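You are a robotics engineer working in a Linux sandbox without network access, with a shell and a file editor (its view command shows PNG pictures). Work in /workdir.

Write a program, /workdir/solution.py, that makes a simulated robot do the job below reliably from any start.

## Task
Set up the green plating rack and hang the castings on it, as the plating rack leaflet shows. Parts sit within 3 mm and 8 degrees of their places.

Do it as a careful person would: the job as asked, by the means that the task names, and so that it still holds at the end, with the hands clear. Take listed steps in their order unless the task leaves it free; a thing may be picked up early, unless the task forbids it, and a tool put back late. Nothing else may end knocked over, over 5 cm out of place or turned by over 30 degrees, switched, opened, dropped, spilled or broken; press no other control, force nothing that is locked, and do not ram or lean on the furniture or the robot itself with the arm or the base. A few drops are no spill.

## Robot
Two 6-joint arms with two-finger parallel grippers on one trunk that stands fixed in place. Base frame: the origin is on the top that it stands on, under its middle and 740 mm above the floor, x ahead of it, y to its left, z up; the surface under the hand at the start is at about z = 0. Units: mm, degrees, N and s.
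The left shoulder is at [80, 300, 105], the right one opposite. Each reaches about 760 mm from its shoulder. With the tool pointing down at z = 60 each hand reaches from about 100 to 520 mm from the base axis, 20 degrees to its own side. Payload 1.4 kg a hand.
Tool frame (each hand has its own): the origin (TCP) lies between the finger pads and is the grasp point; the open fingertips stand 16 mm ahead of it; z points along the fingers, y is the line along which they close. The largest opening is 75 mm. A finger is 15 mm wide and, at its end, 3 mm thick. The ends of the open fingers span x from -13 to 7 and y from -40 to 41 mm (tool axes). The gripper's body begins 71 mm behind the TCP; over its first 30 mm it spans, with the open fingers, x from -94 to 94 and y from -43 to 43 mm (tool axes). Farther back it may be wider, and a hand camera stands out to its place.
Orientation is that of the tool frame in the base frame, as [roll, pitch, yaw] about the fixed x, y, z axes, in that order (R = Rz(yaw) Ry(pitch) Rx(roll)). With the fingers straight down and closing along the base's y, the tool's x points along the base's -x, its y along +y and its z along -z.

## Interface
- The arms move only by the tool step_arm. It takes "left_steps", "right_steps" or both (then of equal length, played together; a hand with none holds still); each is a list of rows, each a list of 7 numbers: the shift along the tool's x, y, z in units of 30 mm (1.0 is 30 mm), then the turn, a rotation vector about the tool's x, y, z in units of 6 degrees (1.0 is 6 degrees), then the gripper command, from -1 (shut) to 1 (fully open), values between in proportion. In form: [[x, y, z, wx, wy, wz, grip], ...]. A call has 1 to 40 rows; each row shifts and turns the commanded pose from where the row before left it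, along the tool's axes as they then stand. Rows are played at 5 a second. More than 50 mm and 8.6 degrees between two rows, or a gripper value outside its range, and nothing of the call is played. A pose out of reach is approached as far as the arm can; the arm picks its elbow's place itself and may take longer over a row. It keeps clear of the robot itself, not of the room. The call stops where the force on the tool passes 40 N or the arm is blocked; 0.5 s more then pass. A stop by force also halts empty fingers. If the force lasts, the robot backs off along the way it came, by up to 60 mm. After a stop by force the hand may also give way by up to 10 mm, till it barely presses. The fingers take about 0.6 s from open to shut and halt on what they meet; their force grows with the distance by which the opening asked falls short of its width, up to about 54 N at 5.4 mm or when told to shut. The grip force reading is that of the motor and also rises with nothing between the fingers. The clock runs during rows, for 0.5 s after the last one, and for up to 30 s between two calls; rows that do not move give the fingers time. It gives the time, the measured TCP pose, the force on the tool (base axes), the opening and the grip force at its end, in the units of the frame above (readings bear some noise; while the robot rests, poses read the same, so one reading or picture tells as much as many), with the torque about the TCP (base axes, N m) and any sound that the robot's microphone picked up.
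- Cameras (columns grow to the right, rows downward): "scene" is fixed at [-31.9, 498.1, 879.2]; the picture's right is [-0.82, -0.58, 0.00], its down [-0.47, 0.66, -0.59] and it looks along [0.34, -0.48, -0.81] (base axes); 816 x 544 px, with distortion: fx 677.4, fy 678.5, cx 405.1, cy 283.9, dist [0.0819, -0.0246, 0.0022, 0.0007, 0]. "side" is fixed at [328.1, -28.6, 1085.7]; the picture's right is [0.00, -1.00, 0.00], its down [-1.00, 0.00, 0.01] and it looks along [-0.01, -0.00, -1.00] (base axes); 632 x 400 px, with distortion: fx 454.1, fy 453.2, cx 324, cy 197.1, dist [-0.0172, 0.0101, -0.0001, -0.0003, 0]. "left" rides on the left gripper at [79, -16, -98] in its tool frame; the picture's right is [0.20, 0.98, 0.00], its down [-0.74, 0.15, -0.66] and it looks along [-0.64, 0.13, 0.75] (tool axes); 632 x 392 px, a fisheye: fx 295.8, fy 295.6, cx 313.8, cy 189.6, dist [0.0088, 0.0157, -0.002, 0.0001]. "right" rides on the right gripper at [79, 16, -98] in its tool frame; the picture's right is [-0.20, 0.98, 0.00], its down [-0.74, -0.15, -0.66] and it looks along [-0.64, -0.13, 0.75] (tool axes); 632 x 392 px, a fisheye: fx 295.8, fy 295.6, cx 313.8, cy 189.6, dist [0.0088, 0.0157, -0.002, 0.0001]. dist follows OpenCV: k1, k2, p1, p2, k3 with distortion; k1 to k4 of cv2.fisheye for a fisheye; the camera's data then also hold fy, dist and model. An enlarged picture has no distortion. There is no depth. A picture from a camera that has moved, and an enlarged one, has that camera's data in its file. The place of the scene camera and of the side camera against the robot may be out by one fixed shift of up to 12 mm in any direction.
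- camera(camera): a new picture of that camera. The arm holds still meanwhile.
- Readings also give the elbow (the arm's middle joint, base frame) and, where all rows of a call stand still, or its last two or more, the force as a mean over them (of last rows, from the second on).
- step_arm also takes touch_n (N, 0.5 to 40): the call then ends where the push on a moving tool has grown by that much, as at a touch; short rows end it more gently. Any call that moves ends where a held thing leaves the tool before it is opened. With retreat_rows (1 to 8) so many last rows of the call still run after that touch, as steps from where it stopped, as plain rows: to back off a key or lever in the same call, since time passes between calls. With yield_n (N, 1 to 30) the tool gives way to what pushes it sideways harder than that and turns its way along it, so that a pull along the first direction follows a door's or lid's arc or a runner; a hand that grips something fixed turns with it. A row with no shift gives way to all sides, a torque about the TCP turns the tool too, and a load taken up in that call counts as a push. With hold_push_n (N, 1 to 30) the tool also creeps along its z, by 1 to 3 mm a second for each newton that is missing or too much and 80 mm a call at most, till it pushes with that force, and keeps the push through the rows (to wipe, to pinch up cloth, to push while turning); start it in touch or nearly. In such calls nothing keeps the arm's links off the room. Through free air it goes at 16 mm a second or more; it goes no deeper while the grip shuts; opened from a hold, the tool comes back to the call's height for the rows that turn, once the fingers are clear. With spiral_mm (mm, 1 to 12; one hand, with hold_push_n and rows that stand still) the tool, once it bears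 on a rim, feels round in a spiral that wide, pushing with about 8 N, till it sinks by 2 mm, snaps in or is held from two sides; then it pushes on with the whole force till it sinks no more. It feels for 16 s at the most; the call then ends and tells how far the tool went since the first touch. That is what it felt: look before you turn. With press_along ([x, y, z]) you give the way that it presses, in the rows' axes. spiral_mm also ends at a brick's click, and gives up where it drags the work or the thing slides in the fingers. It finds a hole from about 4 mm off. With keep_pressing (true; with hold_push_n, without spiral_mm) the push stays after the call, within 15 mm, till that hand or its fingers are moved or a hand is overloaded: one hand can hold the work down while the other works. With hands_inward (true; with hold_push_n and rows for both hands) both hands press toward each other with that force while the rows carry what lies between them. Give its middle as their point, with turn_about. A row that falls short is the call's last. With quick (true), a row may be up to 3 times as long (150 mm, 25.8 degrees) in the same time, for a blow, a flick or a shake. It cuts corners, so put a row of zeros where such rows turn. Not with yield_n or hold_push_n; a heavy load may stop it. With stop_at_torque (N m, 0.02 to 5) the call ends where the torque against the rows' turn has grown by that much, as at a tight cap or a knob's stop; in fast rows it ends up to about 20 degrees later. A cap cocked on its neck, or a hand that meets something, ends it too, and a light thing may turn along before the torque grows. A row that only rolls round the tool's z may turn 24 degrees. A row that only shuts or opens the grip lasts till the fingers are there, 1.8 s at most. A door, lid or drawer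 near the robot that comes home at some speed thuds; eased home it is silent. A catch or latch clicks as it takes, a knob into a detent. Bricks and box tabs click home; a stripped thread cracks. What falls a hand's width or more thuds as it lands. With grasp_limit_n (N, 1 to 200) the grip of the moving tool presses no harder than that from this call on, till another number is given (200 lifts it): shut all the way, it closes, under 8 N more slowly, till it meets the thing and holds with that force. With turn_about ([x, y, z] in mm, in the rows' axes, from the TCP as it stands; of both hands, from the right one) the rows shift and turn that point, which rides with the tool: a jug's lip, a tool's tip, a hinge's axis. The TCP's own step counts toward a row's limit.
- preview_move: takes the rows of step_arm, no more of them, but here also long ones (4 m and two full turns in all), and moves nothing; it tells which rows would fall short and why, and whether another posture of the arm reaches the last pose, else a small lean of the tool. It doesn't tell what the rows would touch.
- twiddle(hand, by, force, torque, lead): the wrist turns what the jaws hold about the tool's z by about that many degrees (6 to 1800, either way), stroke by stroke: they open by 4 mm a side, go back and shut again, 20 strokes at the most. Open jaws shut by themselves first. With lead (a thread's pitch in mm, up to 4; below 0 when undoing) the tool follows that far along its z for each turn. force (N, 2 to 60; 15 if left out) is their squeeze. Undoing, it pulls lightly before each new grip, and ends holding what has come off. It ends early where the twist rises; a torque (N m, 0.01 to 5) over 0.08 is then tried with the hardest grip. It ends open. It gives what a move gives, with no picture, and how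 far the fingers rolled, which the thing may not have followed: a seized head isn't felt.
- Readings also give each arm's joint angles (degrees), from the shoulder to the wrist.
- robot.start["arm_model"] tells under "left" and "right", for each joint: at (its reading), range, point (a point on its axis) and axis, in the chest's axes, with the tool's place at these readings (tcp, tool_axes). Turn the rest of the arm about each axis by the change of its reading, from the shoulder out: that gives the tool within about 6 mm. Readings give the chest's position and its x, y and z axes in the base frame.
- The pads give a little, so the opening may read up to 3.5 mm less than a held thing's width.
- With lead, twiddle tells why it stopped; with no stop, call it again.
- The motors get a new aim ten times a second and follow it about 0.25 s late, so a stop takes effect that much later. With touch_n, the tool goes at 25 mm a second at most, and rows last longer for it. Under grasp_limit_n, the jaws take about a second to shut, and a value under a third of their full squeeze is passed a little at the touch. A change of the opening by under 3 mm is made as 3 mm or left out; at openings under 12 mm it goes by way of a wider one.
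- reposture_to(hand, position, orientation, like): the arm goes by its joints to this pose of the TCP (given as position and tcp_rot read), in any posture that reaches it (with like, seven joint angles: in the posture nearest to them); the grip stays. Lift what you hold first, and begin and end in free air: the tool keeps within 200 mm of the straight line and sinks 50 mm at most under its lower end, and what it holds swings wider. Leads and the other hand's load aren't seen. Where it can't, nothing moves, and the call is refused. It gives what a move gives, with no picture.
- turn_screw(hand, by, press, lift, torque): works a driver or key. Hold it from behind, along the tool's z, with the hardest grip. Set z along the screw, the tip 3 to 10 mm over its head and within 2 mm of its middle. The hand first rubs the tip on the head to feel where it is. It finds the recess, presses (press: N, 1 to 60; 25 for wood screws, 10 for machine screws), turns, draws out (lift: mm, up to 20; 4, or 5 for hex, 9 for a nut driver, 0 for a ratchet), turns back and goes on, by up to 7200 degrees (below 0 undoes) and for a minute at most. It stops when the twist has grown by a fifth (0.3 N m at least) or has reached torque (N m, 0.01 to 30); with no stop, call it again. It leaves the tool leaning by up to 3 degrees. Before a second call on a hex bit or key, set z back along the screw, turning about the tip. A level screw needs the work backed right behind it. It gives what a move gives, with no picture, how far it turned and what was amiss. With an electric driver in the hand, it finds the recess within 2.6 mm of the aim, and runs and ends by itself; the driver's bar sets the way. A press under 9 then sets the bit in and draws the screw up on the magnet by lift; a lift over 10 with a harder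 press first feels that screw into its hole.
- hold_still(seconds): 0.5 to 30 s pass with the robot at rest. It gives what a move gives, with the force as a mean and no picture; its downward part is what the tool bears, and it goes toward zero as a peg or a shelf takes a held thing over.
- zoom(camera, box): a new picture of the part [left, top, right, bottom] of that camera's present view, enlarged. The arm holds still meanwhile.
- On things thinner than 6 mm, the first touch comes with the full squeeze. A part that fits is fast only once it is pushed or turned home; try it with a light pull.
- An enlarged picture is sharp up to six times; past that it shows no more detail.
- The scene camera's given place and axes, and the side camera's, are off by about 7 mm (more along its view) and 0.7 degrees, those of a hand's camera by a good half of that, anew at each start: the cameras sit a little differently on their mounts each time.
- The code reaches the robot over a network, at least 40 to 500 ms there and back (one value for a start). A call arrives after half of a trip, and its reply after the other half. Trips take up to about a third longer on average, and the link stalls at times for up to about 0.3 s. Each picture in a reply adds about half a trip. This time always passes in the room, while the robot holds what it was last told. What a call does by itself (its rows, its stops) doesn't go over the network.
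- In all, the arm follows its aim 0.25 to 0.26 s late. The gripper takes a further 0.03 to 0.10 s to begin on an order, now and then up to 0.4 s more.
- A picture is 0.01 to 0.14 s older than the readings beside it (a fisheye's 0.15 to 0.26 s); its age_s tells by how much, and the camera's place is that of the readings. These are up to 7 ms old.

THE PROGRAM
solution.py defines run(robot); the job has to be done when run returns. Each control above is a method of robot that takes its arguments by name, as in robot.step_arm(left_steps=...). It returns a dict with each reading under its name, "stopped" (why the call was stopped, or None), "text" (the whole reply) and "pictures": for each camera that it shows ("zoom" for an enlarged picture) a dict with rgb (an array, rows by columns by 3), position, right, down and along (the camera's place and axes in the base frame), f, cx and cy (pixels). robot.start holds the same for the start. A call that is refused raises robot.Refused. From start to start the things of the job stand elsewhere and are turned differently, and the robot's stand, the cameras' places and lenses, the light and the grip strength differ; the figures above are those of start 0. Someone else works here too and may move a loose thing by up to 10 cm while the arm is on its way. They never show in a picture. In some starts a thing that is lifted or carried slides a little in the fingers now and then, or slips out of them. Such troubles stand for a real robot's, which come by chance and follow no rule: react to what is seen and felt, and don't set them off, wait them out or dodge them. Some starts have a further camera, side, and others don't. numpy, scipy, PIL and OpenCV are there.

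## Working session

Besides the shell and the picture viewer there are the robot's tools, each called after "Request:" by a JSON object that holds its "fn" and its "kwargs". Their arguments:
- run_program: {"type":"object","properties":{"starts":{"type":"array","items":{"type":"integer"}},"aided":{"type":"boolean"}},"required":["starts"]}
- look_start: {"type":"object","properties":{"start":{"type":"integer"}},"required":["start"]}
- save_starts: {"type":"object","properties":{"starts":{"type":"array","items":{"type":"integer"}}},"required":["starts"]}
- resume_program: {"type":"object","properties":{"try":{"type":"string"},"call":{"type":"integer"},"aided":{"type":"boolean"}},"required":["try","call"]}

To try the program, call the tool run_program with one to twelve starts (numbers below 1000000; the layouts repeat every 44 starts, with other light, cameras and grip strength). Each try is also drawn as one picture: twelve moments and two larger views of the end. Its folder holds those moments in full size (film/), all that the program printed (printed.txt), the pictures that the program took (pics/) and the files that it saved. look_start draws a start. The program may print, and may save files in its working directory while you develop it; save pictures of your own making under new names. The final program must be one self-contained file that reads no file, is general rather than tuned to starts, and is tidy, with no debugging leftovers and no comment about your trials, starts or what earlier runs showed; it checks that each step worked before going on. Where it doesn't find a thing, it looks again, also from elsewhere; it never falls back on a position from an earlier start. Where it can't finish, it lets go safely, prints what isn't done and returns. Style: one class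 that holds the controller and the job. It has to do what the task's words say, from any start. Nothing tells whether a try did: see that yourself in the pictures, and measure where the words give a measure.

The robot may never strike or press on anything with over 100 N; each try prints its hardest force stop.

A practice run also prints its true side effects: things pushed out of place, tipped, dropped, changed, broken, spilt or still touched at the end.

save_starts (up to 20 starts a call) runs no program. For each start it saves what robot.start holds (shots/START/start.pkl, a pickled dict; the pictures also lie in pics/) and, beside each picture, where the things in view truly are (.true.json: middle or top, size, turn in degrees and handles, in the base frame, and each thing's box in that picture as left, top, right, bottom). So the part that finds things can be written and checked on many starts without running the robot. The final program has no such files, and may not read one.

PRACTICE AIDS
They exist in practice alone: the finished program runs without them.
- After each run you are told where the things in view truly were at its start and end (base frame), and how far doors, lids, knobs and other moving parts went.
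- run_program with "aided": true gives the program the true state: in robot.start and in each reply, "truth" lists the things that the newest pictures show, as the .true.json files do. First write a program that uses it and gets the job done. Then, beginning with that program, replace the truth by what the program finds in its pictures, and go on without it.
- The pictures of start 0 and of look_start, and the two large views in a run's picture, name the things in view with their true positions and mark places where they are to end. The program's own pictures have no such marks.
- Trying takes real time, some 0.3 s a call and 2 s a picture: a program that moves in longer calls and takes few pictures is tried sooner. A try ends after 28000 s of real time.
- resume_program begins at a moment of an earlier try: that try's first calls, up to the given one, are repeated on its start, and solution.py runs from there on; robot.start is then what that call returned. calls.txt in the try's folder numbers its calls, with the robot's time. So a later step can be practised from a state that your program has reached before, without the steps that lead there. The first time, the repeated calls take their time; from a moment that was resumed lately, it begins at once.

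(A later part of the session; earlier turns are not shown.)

View /workdir/m.png

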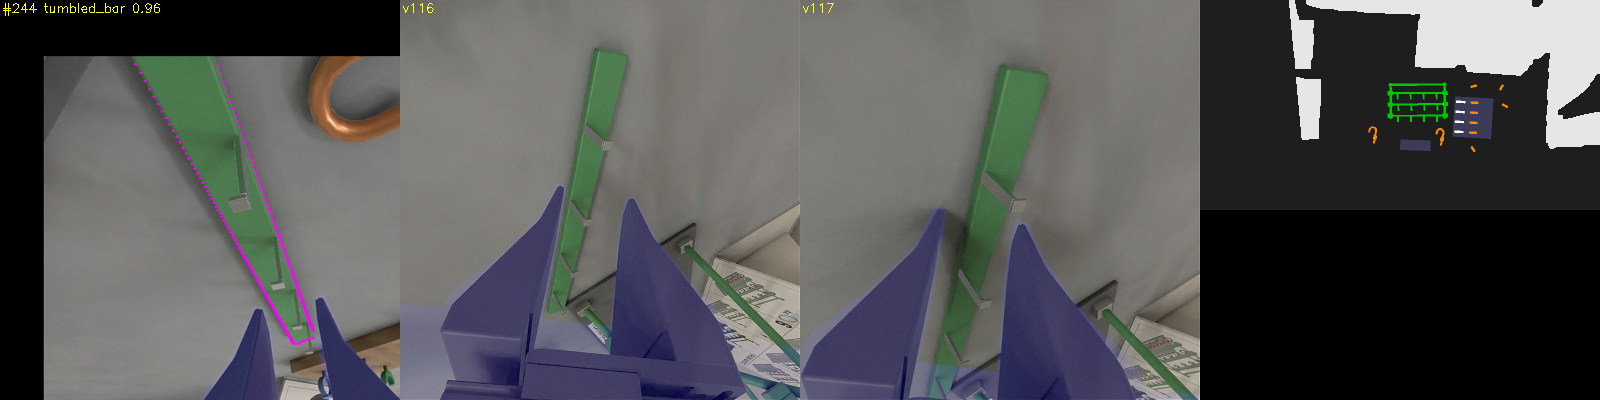

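```bash
cd /workdir; for f in runs/0[5-7]*/log.txt; do awk -v f=$f '/\] pick /{k=$5" "$6} /TOUCH/{print $4, f, k, $(NF)}' $f; done | sort -n > /tmp/t.txt; wc -l < /tmp/t.txt; awk '{printf "%s ",$1}' /tmp/t.txt; echo; tail -14 /tmp/t.txt; grep -n "def by_prong_tips" -A18 src/p2.py
```

```text
272
-8.6 -6.9 -6.8 -6.4 -5.9 -4.3 -3.6 -3.4 -3.2 -3.1 -3.0 -2.9 -2.8 -2.8 -2.8 -2.5 -2.5 -2.5 -2.4 -2.3 -2.1 -2.1 -2.1 -2.0 -1.9 -1.9 -1.9 -1.9 -1.8 -1.8 -1.8 -1.7 -1.7 -1.7 -1.7 -1.7 -1.6 -1.6 -1.6 -1.5 -1.5 -1.5 -1.5 -1.5 -1.4 -1.3 -1.3 -1.3 -1.3 -1.2 -1.2 -1.2 -1.2 -1.1 -1.0 -1.0 -1.0 -1.0 -1.0 -0.9 -0.9 -0.9 -0.9 -0.9 -0.9 -0.8 -0.8 -0.8 -0.8 -0.8 -0.7 -0.7 -0.7 -0.7 -0.7 -0.7 -0.6 -0.6 -0.6 -0.6 -0.5 -0.5 -0.5 -0.5 -0.5 -0.5 -0.4 -0.3 -0.2 -0.2 0.0 0.0 0.1 0.1 0.1 0.1 0.1 0.1 0.1 0.1 0.1 0.1 0.1 0.1 0.1 0.1 0.1 0.1 0.2 0.2 0.2 0.2 0.2 0.2 0.2 0.2 0.2 0.3 0.3 0.3 0.3 0.3 0.3 0.4 0.4 0.4 0.4 0.5 0.5 0.5 0.5 0.5 0.6 0.6 0.6 0.6 0.6 0.6 0.6 0.7 0.7 0.7 0.7 0.7 0.7 0.7 0.8 0.8 0.9 0.9 0.9 0.9 0.9 0.9 1.0 1.0 1.0 1.0 1.1 1.1 1.1 1.1 1.1 1.2 1.2 1.2 1.2 1.2 1.2 1.2 1.3 1.3 1.3 1.4 1.4 1.4 1.5 1.5 1.5 1.5 1.5 1.6 1.6 1.6 1.6 1.6 1.6 1.7 1.7 1.7 1.7 1.7 1.9 1.9 1.9 1.9 1.9 2.0 2.0 2.0 2.1 2.1 2.1 2.1 2.2 2.2 2.2 2.2 2.2 2.2 2.2 2.4 2.4 2.4 2.4 2.4 2.4 2.5 2.5 2.6 2.6 2.7 2.8 3.0 3.0 3.0 3.2 3.3 3.4 3.4 3.4 3.4 3.4 3.5 3.6 3.6 3.7 4.0 4.1 4.2 4.4 5.0 5.1 5.1 5.2 5.5 5.6 5.6 5.7 5.7 5.7 5.8 5.9 6.0 6.1 6.1 6.4 6.6 6.6 6.7 6.8 6.9 7.5 7.5 7.8 7.9 8.0 8.1 10.8 11.5 14.1 20.0 
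6.6 runs/057_start218/log.txt hook  7.0]
6.7 runs/054_start108/log.txt bar  4.0]
6.8 runs/057_start207/log.txt bar  2.0]
6.9 runs/057_start214/log.txt bar  4.1]
7.5 runs/064_start530/log.txt bar  0.8]
7.5 runs/068_start12/log.txt bar  5.9]
7.8 runs/072_start10/log.txt bar  4.9]
7.9 runs/054_start99/log.txt bar  8.8]
8.0 runs/055_start154/log.txt bar  2.6]
8.1 runs/073_start11/log.txt bar  5.2]
10.8 runs/055_start151/log.txt hook  1.6]
11.5 runs/057_start206/log.txt ring  3.5]
14.1 runs/055_start151/log.txt hook  0.8]
20.0 runs/054_start112/log.txt bar  7.4]
264:def by_prong_tips(view, pose, hidden):
265-    """A bar's pose, shifted or turned end for end if its prongs' tips show clearly better so."""
266-    poses = [pose] + [pose @ frame(y=shift, rx=turn) for shift in np.arange(-24, 25, 1.5) for turn in (0, 180)]
267-    shown = np.array([prong_tips_show(view, other, hidden) for other in poses])
268-    return poses[shown.argmax()] if shown.max() > max(.2, shown[0] + .6) else pose
269-
270-
271-def tumbled_bar(view, pose, hidden):
272-    """The fit for a bar that lies about here, on whichever face or edge; None unless it is beyond doubt."""
273-    guesses = [frame(z=4) @ pose @ frame(rz=turn) @ frame(ry=roll) for turn in (0, 180) for roll in range(0, 360, 20)]
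274-    fits = [best_fit(view, CLOSE_UPS['bar'], [guess], [6, 6, 4, 6, 6, 2], hidden) for guess in guesses]
275-    fits = [found for found in fits if found.score > .85 and found.count > 100]
276-    for found in fits:
277-        found.pose = by_prong_tips(view, found.pose, hidden)
278-        found.merit = found.score * found.count ** .3 * (2 + prong_tips_show(view, found.pose, hidden))
279-    return max(fits, key=lambda found: found.merit, default=None)
280-
281-
282-def green_line(views, masks, rack):
```

```bash
cd /workdir; cat > solution.py <<'E'
import numpy as np
from scipy.spatial.transform import Rotation
def run(robot):
    r=robot.start
    def show(r):
        print(r['left_position'],r['left_force'],[(t['centre'],t['yaw'],t.get('tilt')) for t in r.get('truth',[]) if t['name'].endswith('bar') and t['centre'][1]>50])
    show(r)
    robot.zoom(camera='scene',box=[200,180,480,420])
    for k in range(3):
        R=Rotation.from_euler('xyz',r['left_tcp_rot'],degrees=True).as_matrix()
        d=(R.T@[0,0,-2.5]/30).tolist()
        r=robot.step_arm(left_steps=[d+[0,0,0,-1]]*2+[[0,0,0,0,0,0,-1]]);show(r)
E
```

```text
(no output)
```

Request:
{"fn": "resume_program", "kwargs": {"try": "073_start11", "call": 260, "aided": true}}

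```text
start 11: the program ran to its end; ended at 617 s after 4 calls; force stops 0; side effects: rack bar is still touched; picture: runs/074_start11/film.png
truly, at the start (base frame, mm): plating rack frame middle [402.0, -64.0, 108.0], turned -88.0 degrees; pronged bar middle [349.0, 115.0, 9.0], turned 1.0 degrees; pronged bar middle [467.0, 212.0, 9.0], turned -174.0 degrees; pronged bar middle [89.0, 45.0, 9.0], turned -86.0 degrees; cast ring middle [470.0, -285.0, 12.0], turned -72.0 degrees; cast ring middle [219.0, -293.0, 12.0], turned 35.0 degrees; cast ring middle [469.0, -395.0, 12.0], turned 149.0 degrees; cast ring middle [397.0, -413.0, 12.0], turned -117.0 degrees; cast medium hoop middle [283.0, -288.0, 20.0], turned -91.0 degrees; cast medium hoop middle [323.0, -289.0, 20.0], turned -91.0 degrees; cast medium hoop middle [363.0, -289.0, 20.0], turned -91.0 degrees; cast medium hoop middle [403.0, -290.0, 20.0], turned -91.0 degrees; cast large hoop middle [285.0, -232.0, 23.0], turned -91.0 degrees; cast large hoop middle [325.0, -233.0, 23.0], turned -91.0 degrees; cast large hoop middle [365.0, -233.0, 23.0], turned -91.0 degrees; cast large hoop middle [405.0, -234.0, 23.0], turned -91.0 degrees
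truly, at the end (base frame, mm): plating rack frame middle [402.0, -64.0, 108.0], turned -88.0 degrees; pronged bar middle [331.0, -65.0, 71.0], turned -88.0 degrees; pronged bar middle [338.0, 173.0, 13.0], turned -118.0 degrees; pronged bar middle [376.0, -65.0, 121.0], turned -88.0 degrees; cast ring middle [470.0, -285.0, 12.0], turned -72.0 degrees; cast ring middle [219.0, -293.0, 12.0], turned 35.0 degrees; cast ring middle [469.0, -395.0, 12.0], turned 149.0 degrees; cast ring middle [397.0, -413.0, 12.0], turned -117.0 degrees; cast medium hoop middle [283.0, -288.0, 20.0], turned -91.0 degrees; cast medium hoop middle [323.0, -289.0, 20.0], turned -91.0 degrees; cast medium hoop middle [363.0, -289.0, 20.0], turned -91.0 degrees; cast medium hoop middle [403.0, -290.0, 20.0], turned -91.0 degrees; cast large hoop middle [285.0, -232.0, 23.0], turned -91.0 degrees; cast large hoop middle [325.0, -233.0, 23.0], turned -91.0 degrees; cast large hoop middle [365.0, -233.0, 23.0], turned -91.0 degrees; cast large hoop middle [405.0, -234.0, 23.0], turned -91.0 degrees
[318.6, 114.1, 29.9] [-0.9, -1.9, 6.1] [([338.0, 173.0, 16.0], -118.0, 1)]
[318.9, 114.3, 29.0] [0.3, -2.0, 10.5] [([338.0, 173.0, 14.0], -118.0, 1)]
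[319.2, 114.2, 28.3] [2.2, -1.2, 13.9] [([338.0, 173.0, 13.0], -118.0, 2)]
[319.3, 114.2, 27.8] [0.5, -0.2, 16.0] [([338.0, 173.0, 13.0], -118.0, 2)]
```

```bash
cd /workdir; cp old/final_066.py solution.py; ls runs | tail -2; ls runs/074*/pics | head
```

```text
073_start36
074_start11
304_zoom.json
304_zoom.png
```

```bash
cd /workdir; python3 -c "
import cv2,glob
a=cv2.imread('runs/074_start11/pics/304_zoom.png');cv2.imwrite('m1.png',cv2.resize(a,(700,600)))"; python3 v.py r73.11 s600 v119; python3 -c "
import cv2,numpy as np
a=cv2.imread('/workdir/m1.png');b=cv2.imread('/workdir/m.png');b=cv2.resize(b,(int(b.shape[1]*600/b.shape[0]),600));cv2.imwrite('/workdir/m.png',np.hstack([a,b]))"; grep -n "^PLATE" src/p1.py; grep -n "def rack_shape" -A18 src/p1.py
```

```text
69:PLATE = np.array([85., 125., 4.])  # half its length and width, and its thickness
76:def rack_shape():
77-    pieces = [rod([63.9, -POST_Y, 190.3], [63.9, POST_Y, 190.3], 3.7)]
78-    rail_tops = [(x + 5.8, top - 19) for x, top in POCKETS[1:]] + [(67.2, 187.3)]
79-    for side in (-1, 1):
80-        y = side * POST_Y
81-        pieces += [rod([POST_X, y, 12], [POST_X, y, 193], 3.77), rod([-69.2, y, 12], [-58.4, y, 58], 3.77),
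82-                   rod([POST_X, y, 193.3], [POST_X, y, POST_TOP], 6.76, 2, ends=True)]
83-        for (x, top), (rail_x, rail_z) in zip(POCKETS, rail_tops):
84-            pieces += [brick([x - 7.46, side * 100.1, top - 22.7], [x + 7.46, side * 119.8, top]),
85-                       rod([x + 6.3, y, top - 19], [rail_x, y, rail_z], 3.77)]
86-        for x in (-70, POST_X):
87-            pieces[0].boxes += brick([x - 8, y - 8, 0], [x + 8, y + 8, 10]).boxes
88-    pieces[0].boxes += brick(PLATE * [-1, -1, -2], PLATE).boxes
89-    return union(pieces, 'green')
90-
91-
92-def bar_shape(with_body, with_prongs):
93-    """Origin in its middle, y along it, prongs toward -x; with the edges of its green body, its bare prongs or both."""
94-    body = [brick([-3, -115.5, -9], [3, 115.5, 9], 2, .9)]
```

View /workdir/m.png

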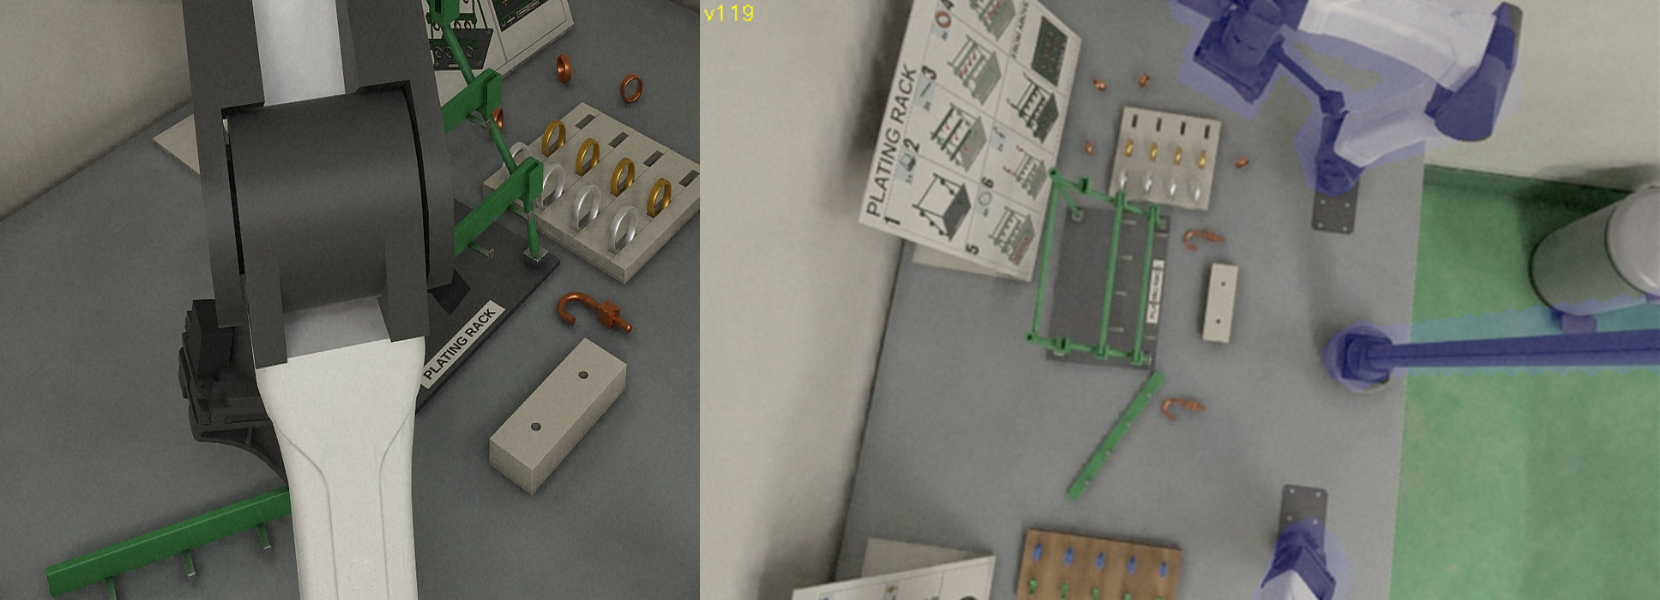

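```bash
cd /workdir; grep -n "identify hook\|survey\|DROP\|\-> " runs/073_start11/log.txt | grep -v "sc 0\.[0-4]" | cut -c1-150; grep -n "def find_parts" -A42 src/p4.py
```

```text
46:[42 111s/79] survey
81:[54 111s/103]   fit#51 identify hook v33scene sc 0.96 n158 [224.4  33.6   5.9  98.5]
85:[56 111s/106]   fit#55 identify hook v35scene sc 0.97 n154 [ 242.6 -167.9    6.2   78.4]
96:[59 111s/111]   -> left [351. 120.   9.] grasp [ -0.  62.  13. 120. 120. -15.] via False 4.2
105:[67 144s/124]   settle 0 [ 0.4 -0.7 -1.   0.3  0.  -0.1] -> [ 0.4 -0.7 -1.   0.3  0.  -0.1] F [-0.7, -0.8, 1.0]
112:[73 161s/142] DROP 0 40 [-33.   0. 181. -13.  -7.  27.]
118:[74 163s/143] survey
166:[101 223s/201]   fit#102 identify hook v58scene sc 0.95 n155 [ 242.9 -168.4    5.8   78.6]
168:[102 223s/203]   fit#104 identify hook v59scene sc 0.96 n158 [224.3  33.7   6.   98.4]
188:[114 282s/333]   settle 1 [ 0.1 -1.9 -0.4  0.1 -0.  -0.1] -> [ 0.3 -0.3 -0.8 -0.4  0.1  0.3] F [-0.3, 1.3, -1.3]
216:[139 345s/381]   settle 0 [ 0.4  1.3  0.4  0.1 -0.1  0.3] -> [ 0.4  1.3  0.4  0.1 -0.1  0.3] F [-0.4, -0.2, 1.3]
221:[144 357s/388] survey
274:[171 416s/446]   fit#157 identify hook v83scene sc 0.96 n158 [224.3  33.7   6.   98.4]
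282:[173 416s/450]   fit#165 identify hook v85scene sc 0.97 n154 [ 242.6 -167.9    6.2   78.4]
293:[176 416s/457]   -> left [307. 160.   9.] grasp [ -0.  47.  13. 120. 120. -15.] via False 4.8
301:[183 444s/468]   settle 0 [-0.  -0.4  0.2  0.2  0.1  0.1] -> [-0.  -0.4  0.2  0.2  0.1  0.1] F [1.2, 1.0, 2.9]
317:[193 466s/491]   settle 0 [-0.2  0.6  0.7 -0.3 -0.   0.1] -> [-0.2  0.6  0.7 -0.3 -0.   0.1] F [-0.6, 0.3, 0.7]
318:[195 471s/495]   settle 1 [ 0.9  0.5  3.9 -0.3 -0.   0.2] -> [-0.3  0.1 -1.  -0.1  0.6 -0.2] F [-1.8, 2.2, -1.3]
337:[203 485s/511]   -> right [99. 49.  9.] grasp [   0.   31.   14.  127. -127.    0.] via (array([170.,  40.,   9.]), 0) 4.5
346:[212 510s/525]   settle 2 [-0.8 -0.2 -2.4 -0.  -0.1  0. ] -> [-0.1 -0.8  0.7  0.1  0.4  0. ] F [0.7, 1.0, -2.3]
351:[217 520s/535]   settle 0 [-0.8  0.6 -0.3  0.4 -0.   0.2] -> [-0.8  0.6 -0.3  0.4 -0.   0.2] F [-0.8, -0.4, 0.9]
355:[222 532s/543]   -> right [170.  39.   9.] grasp [  -0.  -62.   13. -120.  120.   15.] via False 2.5
363:[228 543s/550]   settle 0 [-0.7 -0.2  0.6  0.1 -0.1  0. ] -> [-0.7 -0.2  0.6  0.1 -0.1  0. ] F [0.3, 0.3, 0.9]
381:[238 564s/571]   settle 0 [ 0.2  0.1  0.1 -0.1 -0.1  0.2] -> [ 0.2  0.1  0.1 -0.1 -0.1  0.2] F [-2.9, -1.7, -1.6]
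382:[239 567s/573]   settle 0 [-0.8 -0.8  0.5  0.2 -0.  -0. ] -> [-0.8 -0.8  0.5  0.2 -0.  -0. ] F [4.5, 2.9, 1.2]
413:[247 579s/587]   -> left [471. 190.   9.] grasp [  -0.  -62.   13. -120.  120.   15.] via (array([350., 160.,   9.]), -30) 13.3
422:[254 597s/597]   settle 0 [ 1.1  0.8  0.2  0.  -0.1 -0.2] -> [ 1.1  0.8  0.2  0.  -0.1 -0.2] F [0.6, -0.3, 2.5]
427:[259 610s/608]   settle 0 [-0.7 -0.7  0.3 -0.1 -0.1  0.1] -> [-0.7 -0.7  0.3 -0.1 -0.1  0.1] F [-0.5, 0.5, 0.5]
431:[263 620s/615]   -> right [349. 159.   9.] grasp [  -0.  -36.   12. -108.  108.   33.] via False 10.4
475:[268 640s/627]   -> left [359. 156.   7.] grasp [-14. -55.   0. -69.  69. -69.] via (array([305., 120.,   3.]), -90) 42.8
490:[278 666s/641] survey
521:[292 680s/661]   fit#299 identify hook v128scene sc 0.95 n156 [ 242.7 -168.1    6.    78.6]
525:[294 680s/664]   fit#303 identify hook v130scene sc 0.98 n154 [250.5 100.2   5.9  80.2]
530:[296 680s/666]   -> left [359. 157.   3.] grasp [-14.  55.   0.  69.  69.  69.] via False 19.1
539:[307 716s/681]   settle 3 [ 0.3 -0.8 -1.4  0.1  0.1 -0.2] -> [ 0.2 -0.7 -1.6  0.1  0.1 -0.1] F [-3.9, 1.6, 2.5]
545:[312 724s/687] survey
593:[340 790s/737]   fit#343 identify hook v151scene sc 0.96 n156 [ 242.9 -168.3    5.8   78.7]
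595:[341 790s/739]   fit#345 identify hook v152scene sc 0.97 n153 [250.6 100.1   5.9  80.1]
602:[344 790s/743]   -> left [363. 157.   3.] grasp [-14.   3.   0.  69.  69.  69.] via (array([350., 200.,   3.]), 60) 20.9
611:[352 823s/757]   settle 0 [-0.6 -0.7 -0.1  0.2 -0.1 -0.1] -> [-0.6 -0.7 -0.1  0.2 -0.1 -0.1] F [0.1, 0.5, 2.0]
616:[357 838s/770]   settle 0 [-0.6  0.2 -0.3  0.   0.4  0. ] -> [-0.6  0.2 -0.3  0.   0.4  0. ] F [-0.1, 0.6, 1.2]
620:[363 853s/780]   -> left [349. 200.   3.] grasp [-14.  55.   0.  69.  69.  69.] via False 14.2
628:[369 862s/786]   settle 0 [-1.  -0.4 -0.5  0.   0.1  0.1] -> [-1.  -0.4 -0.5  0.   0.1  0.1] F [0.3, 1.2, 2.2]
644:[381 895s/813]   settle 1 [-0.5  0.7  2.1 -0.2 -0.  -0. ] -> [-0.4 -0.3  0.4  0.2  0.  -0.1] F [-0.6, 1.9, 1.0]
645:[382 897s/815]   settle 0 [-0.2  0.3  0.7 -0.2 -0.2 -0.1] -> [-0.2  0.3  0.7 -0.2 -0.2 -0.1] F [-0.4, 0.0, 1.5]
409:    def find_parts(self, wide):
410-        """Adds the parts that a wide view shows and that are not known yet."""
411-        if self.missing('medium hoop') or self.missing('large hoop'):
412-            self.find_tray(wide)
413-        if wide.name in self.fixed:
414-            self.find_block(wide)
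415-        self.map_clutter()
416-        green = (tint(wide, 'green') > .14) & (self.masked(wide, margin=3) == 0)
417-        leads = [(blob, ['bar']) for blob in blobs(wide, green, 9) if 110 < blob.length < 300 and blob.width < 60]
418-        leads += [(blob, ['medium hoop'] if blob.gold else ['ring', 'hook']) for blob in self.warm_blobs(wide)]
419-        if self.searched_all or any(tried.kind == 'large hoop' for tried in self.tries):
420-            leads += [(blob, ['large hoop']) for blob in self.silver_blobs(wide)]
421-        for blob, kinds in sorted(leads, key=lambda lead: self.clutter_at(lead[0].middle)):
422-            if not any(self.missing(kind) for kind in kinds) or self.clutter_at(blob.middle) > 22:
423-                continue
424-            ends = apply(frame(*blob.middle, rz=blob.heading), CORNERS * [blob.length / 2, blob.width / 2, 0])
425-            view = self.look_at(wide.name, ends, 35)
426-            kind, found = max(((kind, self.identify(view, kind, blob)) for kind in kinds), key=lambda x: x[1].score)
427-            share = found.count / outline_length(view, SHAPES[kind], found.pose)
428-            if share > .35 and found.score > max(.62, 1.1 - .6 * share) and self.is_wanted(kind, found.pose) \
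429-                    and stands_out(view, SHAPES[kind], found.pose, self.masked(view)):
430-                self.note(kind, found.pose)
431-
432-    def find_fallen_bar(self):
433-        """Looks for a lost bar in the rack, where it may lie anyhow or have dropped into its pockets."""
434-        views = self.views_all_round()[::-1]
435-        masks = [self.masked(view) for view in views]
436-        pose = fallen_bar(views, masks, self.rack.pose) if len(views) > 1 and self.missing('bar') else None
437-        self.bar_lost = pose is not None
438-        if self.bar_lost:
439-            self.note('bar', pose)
440-            bar = self.fallen = self.things[-1]
441-            bar.on_rack = inv(self.rack.pose) @ pose
442-            for seat in self.seats[:len(POCKETS)]:
443-                if not seat.thing and (abs(twist(inv(seat.pose) @ bar.on_rack)) < [3, 3, 3, 2, 10, 2]).all():
444-                    bar.seat, seat.thing, self.fallen, self.bar_lost = seat, bar, None, False
445-
446-    def clutter_at(self, point):
447-        """How deep a point lies within things that are not the job's."""
448-        cell = np.round((point[:2] - MAP_LOW) / MAP_CELL).astype(int)
449-        return self.clutter_depth[tuple(cell)] if ((cell >= 0) & (cell < self.clutter_depth.shape)).all() else np.inf
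450-
451-    def seen_cells(self, masks):grep: warning: stray \ before -
```

```bash
cd /workdir; cat > e1.py <<'E'
from ed import rep, span
rep("if first and is_bar and score <= .62:","if first and is_bar and score <= (.62 if thing.pose[2, 2] > .9 else .8):")
E
python3 e1.py; cut -c1-200 t8.py; python3 - <<'E'
import json,glob
for p in glob.glob('/workdir/shots/27/**/*scene*.true.json',recursive=True):
    J=json.load(open(p))
    for t in (J if isinstance(J,list) else J['things']): print(t['name'],t['centre'],t['yaw'])
E
ls shots/27/pics
```

```text
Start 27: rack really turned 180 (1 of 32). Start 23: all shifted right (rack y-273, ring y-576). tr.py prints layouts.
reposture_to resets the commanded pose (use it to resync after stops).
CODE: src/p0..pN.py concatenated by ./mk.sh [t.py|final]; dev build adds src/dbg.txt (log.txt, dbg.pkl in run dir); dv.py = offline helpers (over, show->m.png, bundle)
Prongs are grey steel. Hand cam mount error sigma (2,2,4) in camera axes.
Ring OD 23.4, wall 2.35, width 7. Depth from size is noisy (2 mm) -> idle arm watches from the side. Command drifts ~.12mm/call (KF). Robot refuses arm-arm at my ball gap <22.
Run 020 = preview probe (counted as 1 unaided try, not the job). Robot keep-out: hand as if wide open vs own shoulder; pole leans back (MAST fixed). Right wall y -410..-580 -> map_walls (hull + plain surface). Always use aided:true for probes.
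Run 021: bar sight fails only because side face is grey + 1.5px too strict at 5px/mm. dbg.pkl must stay <40MB (restarts).
NOSIDE=False;MAXBAD=40;ATTEMPTS=5
def main(j):
    for n in j.fixed: j.overview(n)
    for a in j.arms: j.attempt(j.raise_arm,a)
    j.get_ready()
    j.complete(j.seats[:2])
    j.survey();plan=j.plan(j.seats[2]);arm=plan.arm
    j.pick(arm,plan.thing,plan.grasp);pose=plan.thing.pose.copy();j.lift(arm)
    j.set_down(arm,[frame(0,y)@pose@frame(z=-6,ry=90) for y in (0,-30,-60)]);j.recover()
    j.complete(j.seats[:3])
plating rack frame [404.0, 41.0, 108.0] 92.0
pronged bar [300.0, 217.0, 9.0] 2.0
pronged bar [303.0, 276.0, 9.0] -1.0
pronged bar [432.0, 355.0, 9.0] 2.0
cast ring [236.0, -54.0, 12.0] 134.0
cast ring [473.0, -137.0, 12.0] -180.0
cast ring [440.0, -305.0, 12.0] 119.0
cast ring [265.0, -95.0, 12.0] 122.0
cast medium hoop [300.0, -206.0, 20.0] -90.0
cast medium hoop [340.0, -206.0, 20.0] -90.0
cast medium hoop [380.0, -205.0, 20.0] -90.0
cast medium hoop [420.0, -205.0, 20.0] -90.0
cast large hoop [300.0, -150.0, 23.0] -90.0
cast large hoop [340.0, -150.0, 23.0] -90.0
cast large hoop [380.0, -149.0, 23.0] -90.0
cast large hoop [420.0, -149.0, 23.0] -90.0
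000_left.json
000_left.png
000_left.true.json
000_right.json
000_right.png
000_right.true.json
000_scene.json
000_scene.png
000_scene.true.json
000_side.json
000_side.png
000_side.true.json
```

View /workdir/shots/27/pics/000_scene.png

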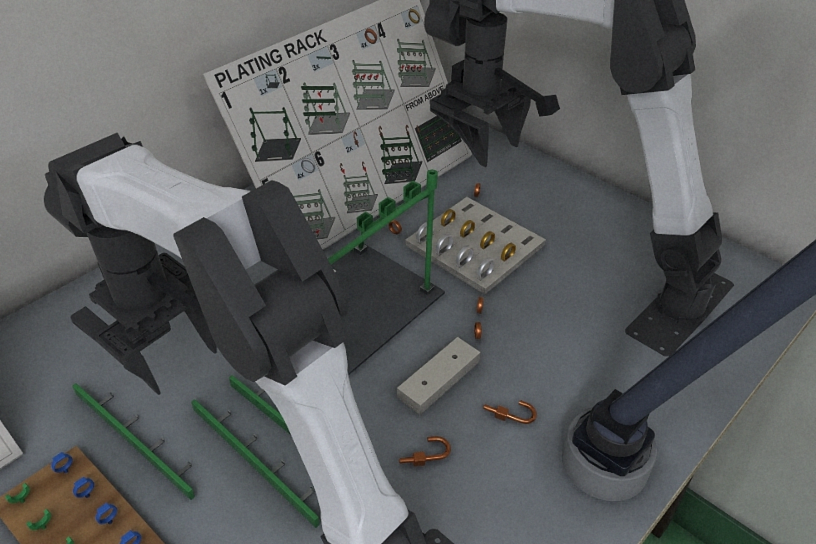

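View /workdir/shots/27/pics/000_side.png

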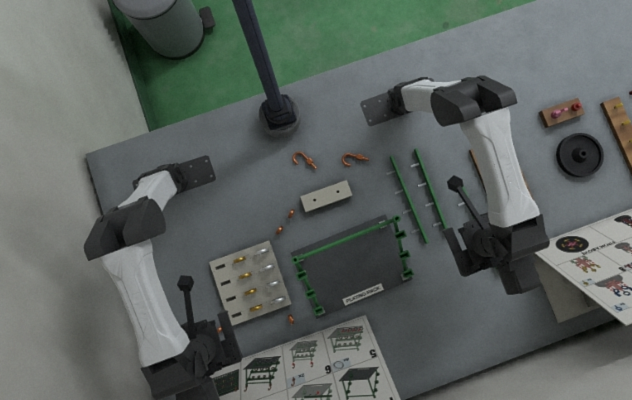

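```bash
cd /workdir; mkdir -p old/src_073; cp src/* old/src_073/; cat > t11.py <<'E'
NOSIDE=False;MAXBAD=3
def main(j):
    for n in j.fixed: j.overview(n)
    for a in j.arms: j.attempt(j.raise_arm,a)
    j.get_ready()
    arm=j.arms[0]
    G=[grasp(frame(63.9,0,190.3,rz=90*e),0,0,4,7.4,0) for e in (1,-1)]
    g=max(G,key=lambda g:leeway(j.solve(arm,j.rack.pose@g.pose)))
    L([j.solve(arm,j.rack.pose@g.pose) for g in G])
    j.make_way(arm,j.rack.pose@g.pose)
    j.travel(arm,j.solve(arm,frame(z=30)@j.rack.pose@g.pose),28);j.sight_rack(arm)
    T=j.rack.pose@g.pose;j.glide(arm,[T]);j.set_grip(arm,0)
    def say(h):
        _print(h,(j.tool_pose(arm)-T)[:3,3].round(),D.last['left_force'],D.rack['centre'],D.rack['tilt'])
    say(0);H=[]
    for h in range(5,45,5):
        j.play_rows(arm,[angles_for(1,frame(z=5)@chain(1,arm.aim)[-1])]*3);say(h);H.append(h)
        if abs(D.last['left_force'][2])>19 or D.rack['tilt']>4: break
    for h in H[::-1]:
        j.play_rows(arm,[angles_for(1,frame(z=-5)@chain(1,arm.aim)[-1])]*3);say(h-5)
    j.set_grip(arm,28);j.glide(arm,[frame(z=30)@T])
E
./mk.sh t11.py
```

```text
2828 solution.py
```

Request:
{"fn": "run_program", "kwargs": {"starts": [27], "aided": true}}

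```text
start 27: the program ran to its end; ended at 127 s after 42 calls; force stops 0; side effects: none; picture: runs/075_start27/film.png
truly, at the start (base frame, mm): plating rack frame middle [404.0, 41.0, 108.0], turned 92.0 degrees; pronged bar middle [300.0, 217.0, 9.0], turned 2.0 degrees; pronged bar middle [303.0, 276.0, 9.0], turned -1.0 degrees; pronged bar middle [432.0, 355.0, 9.0], turned 2.0 degrees; cast ring middle [236.0, -54.0, 12.0], turned 134.0 degrees; cast ring middle [473.0, -137.0, 12.0], turned -180.0 degrees; cast ring middle [440.0, -305.0, 12.0], turned 119.0 degrees; cast ring middle [265.0, -95.0, 12.0], turned 122.0 degrees; cast medium hoop middle [300.0, -206.0, 20.0], turned -90.0 degrees; cast medium hoop middle [340.0, -206.0, 20.0], turned -90.0 degrees; cast medium hoop middle [380.0, -205.0, 20.0], turned -90.0 degrees; cast medium hoop middle [420.0, -205.0, 20.0], turned -90.0 degrees; cast large hoop middle [300.0, -150.0, 23.0], turned -90.0 degrees; cast large hoop middle [340.0, -150.0, 23.0], turned -90.0 degrees; cast large hoop middle [380.0, -149.0, 23.0], turned -90.0 degrees; cast large hoop middle [420.0, -149.0, 23.0], turned -90.0 degrees
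truly, at the end (base frame, mm): plating rack frame middle [404.0, 41.0, 108.0], turned 92.0 degrees; pronged bar middle [300.0, 217.0, 9.0], turned 2.0 degrees; pronged bar middle [303.0, 276.0, 9.0], turned -1.0 degrees; pronged bar middle [432.0, 355.0, 9.0], turned 2.0 degrees; cast ring middle [236.0, -54.0, 12.0], turned 134.0 degrees; cast ring middle [473.0, -137.0, 12.0], turned -180.0 degrees; cast ring middle [440.0, -305.0, 12.0], turned 119.0 degrees; cast ring middle [265.0, -95.0, 12.0], turned 122.0 degrees; cast medium hoop middle [300.0, -206.0, 20.0], turned -90.0 degrees; cast medium hoop middle [340.0, -206.0, 20.0], turned -90.0 degrees; cast medium hoop middle [380.0, -205.0, 20.0], turned -90.0 degrees; cast medium hoop middle [420.0, -205.0, 20.0], turned -90.0 degrees; cast large hoop middle [300.0, -150.0, 23.0], turned -90.0 degrees; cast large hoop middle [340.0, -150.0, 23.0], turned -90.0 degrees; cast large hoop middle [380.0, -149.0, 23.0], turned -90.0 degrees; cast large hoop middle [420.0, -149.0, 23.0], turned -90.0 degrees
k(f'out of reach of the {arm.name} arm')
<run_path>.Setback: out of reach of the left arm

b- b- b- r- r- r- r- m- m- m- m- l- l- l- l- h- h-
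```

```bash
cd /workdir; cp old/final_066.py solution.py; tail -25 runs/075*/log.txt | cut -c1-200
```

```text
[36 104s/58]   rack [ 408.09   37.56 -178.23] trim [ 0.02 -0.04 -0.29  0.06 -0.05 -0.02]
[36 104s/58] travel right
[37 110s/60] travel left
[38 115s/62] travel right
[40 122s/66]   fit#15 gauged_view green v20scene sc 0.92 n440 [-1.71 -4.01 16.32 -0.43  0.58  0.52]
[41 122s/67]   fit#16 gauged_view green v21side sc 0.93 n559 [ 3.87  7.01 -2.6   0.34 -0.09  0.39]
[41 122s/67] [array([-47.2 ,    nan,    nan,    nan,   0.  ,  41.03]), array([ -37.93,   22.6 ,   61.24,   96.16,   -0.  , -129.7 ])]
[41 122s/67] travel right
[42 126s/68] travel left
[42 126s/68] !! travel out of reach of the left arm
[42 126s/68] Traceback (most recent call last):
  File "solution.py", line 2805, in run
    try: main(j)
         ~~~~^^^
  File "solution.py", line 2818, in main
    j.travel(arm,j.solve(arm,frame(z=30)@j.rack.pose@g.pose),28);j.sight_rack(arm)
    ~~~~~~~~^^^^^^^^^^^^^^^^^^^^^^^^^^^^^^^^^^^^^^^^^^^^^^^^^^^^
  File "solution.py", line 2797, in g
    try: return f(s,*a,**k)
                ~^^^^^^^^^^
  File "solution.py", line 1231, in travel
    raise Setback(f'out of reach of the {arm.name} arm')
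<run_path>.Setback: out of reach of the left arm

[42 126s/68] TIME {'zoom': array([22.  , 19.15]), 'reposture_to': array([2.  , 1.17]), 'step_arm': array([18.  , 43.29])}
```

```bash
cd /workdir && ./mk.sh final; python3 chk.py; python3 wrap.py; wc solution.py; diff <(cat solution.py) old/final_066.py | wc -l
```

```text
2677 solution.py
undefined set() unused set()
{'setback'} unused {'_'}
  2677  18244 147834 solution.py
343
```

```bash
cd /workdir && cat chk.py | head -40; grep -n "setback\|Setback" solution.py | head -20; cat wrap.py | head; grep -n "truth\|open(\|imwrite\|pickle\|DEBUG\|debug" solution.py | head
```

```text
import ast,builtins,sys
src=''.join(open(f'/workdir/src/p{i}.py').read() for i in range(6));t=ast.parse(src)
cls=[n for n in t.body if isinstance(n,ast.ClassDef) and n.name=='PlatingRackJob'][0]
meth={n.name for n in cls.body if isinstance(n,ast.FunctionDef)};st={n.attr for n in ast.walk(cls) if isinstance(n,ast.Attribute) and isinstance(n.ctx,ast.Store)}
used={n.attr for n in ast.walk(cls) if isinstance(n,ast.Attribute) and isinstance(n.value,ast.Name) and n.value.id=='self'}
print('undefined',used-meth-st,'unused',meth-used-{'run','__init__'})
names={n.id for n in ast.walk(t) if isinstance(n,ast.Name) and isinstance(n.ctx,ast.Load)};d={n.id for n in ast.walk(t) if isinstance(n,ast.Name) and not isinstance(n.ctx,ast.Load)}|{n.name for n in ast.walk(t) if isinstance(n,(ast.FunctionDef,ast.ClassDef))}|{n.arg for n in ast.walk(t) if isinstance(n,ast.arg)}|{(n.asname or n.name) for n in ast.walk(t) if isinstance(n,ast.alias)}
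print(names-d-set(dir(builtins)),'unused',d-names-meth)
924:class Setback(Exception):
1047:                raise Setback(f"the {arm.name} arm stopped: {reply['stopped'] or 'a row fell short'}")
1079:            raise Setback(f'out of reach of the {arm.name} arm')
1231:            raise Setback(f'out of reach of the {arm.name} arm')
1238:            raise Setback(f'no clear way for the {arm.name} arm')
1399:        raise Setback('the rack is not to be seen')
1474:        raise Setback(f'the {arm.name} hand does not see the rack where it was')
1520:            except Setback as setback:
1521:                print(setback)
2006:            raise Setback(f'the {arm.name} hand has lost the {kind}')
2024:            raise Setback(f'the {kind} has shifted in the {arm.name} hand')
2074:        except Setback:
2116:            raise Setback(f'no room to take the {thing.kind}')
2134:                raise Setback(f'the {thing.kind} is not where it was')
2145:            raise Setback(f'something is in the way to the {thing.kind}')
2152:            raise Setback(f'the fingers missed the {thing.kind}')
2210:            raise Setback(f'no room to set the {thing.kind} down')
2216:        self.open_table[place] = False  # after a setback another place is chosen
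2223:            raise Setback(f'something is in the way of the {thing.kind}')
2328:        raise Setback(f'the {seat.kind} does not go into its seat')
import tokenize,io,ast,glob
W=120
files=sorted(glob.glob('src/p*.py'));parts=[open(f).read() for f in files]
src='#@@\n'.join(parts);tree=ast.dump(ast.parse(src));skip=set()
while True:
    lines=src.split('\n');bad=[i for i,l in enumerate(lines) if len(l)>W and l not in skip]
    if not bad: break
    i=bad[0];l=lines[i];stack=[];c=[];prev=None;com=None
    for t in tokenize.generate_tokens(io.StringIO(src).readline):
        if t.start[0]>i+1: break
```

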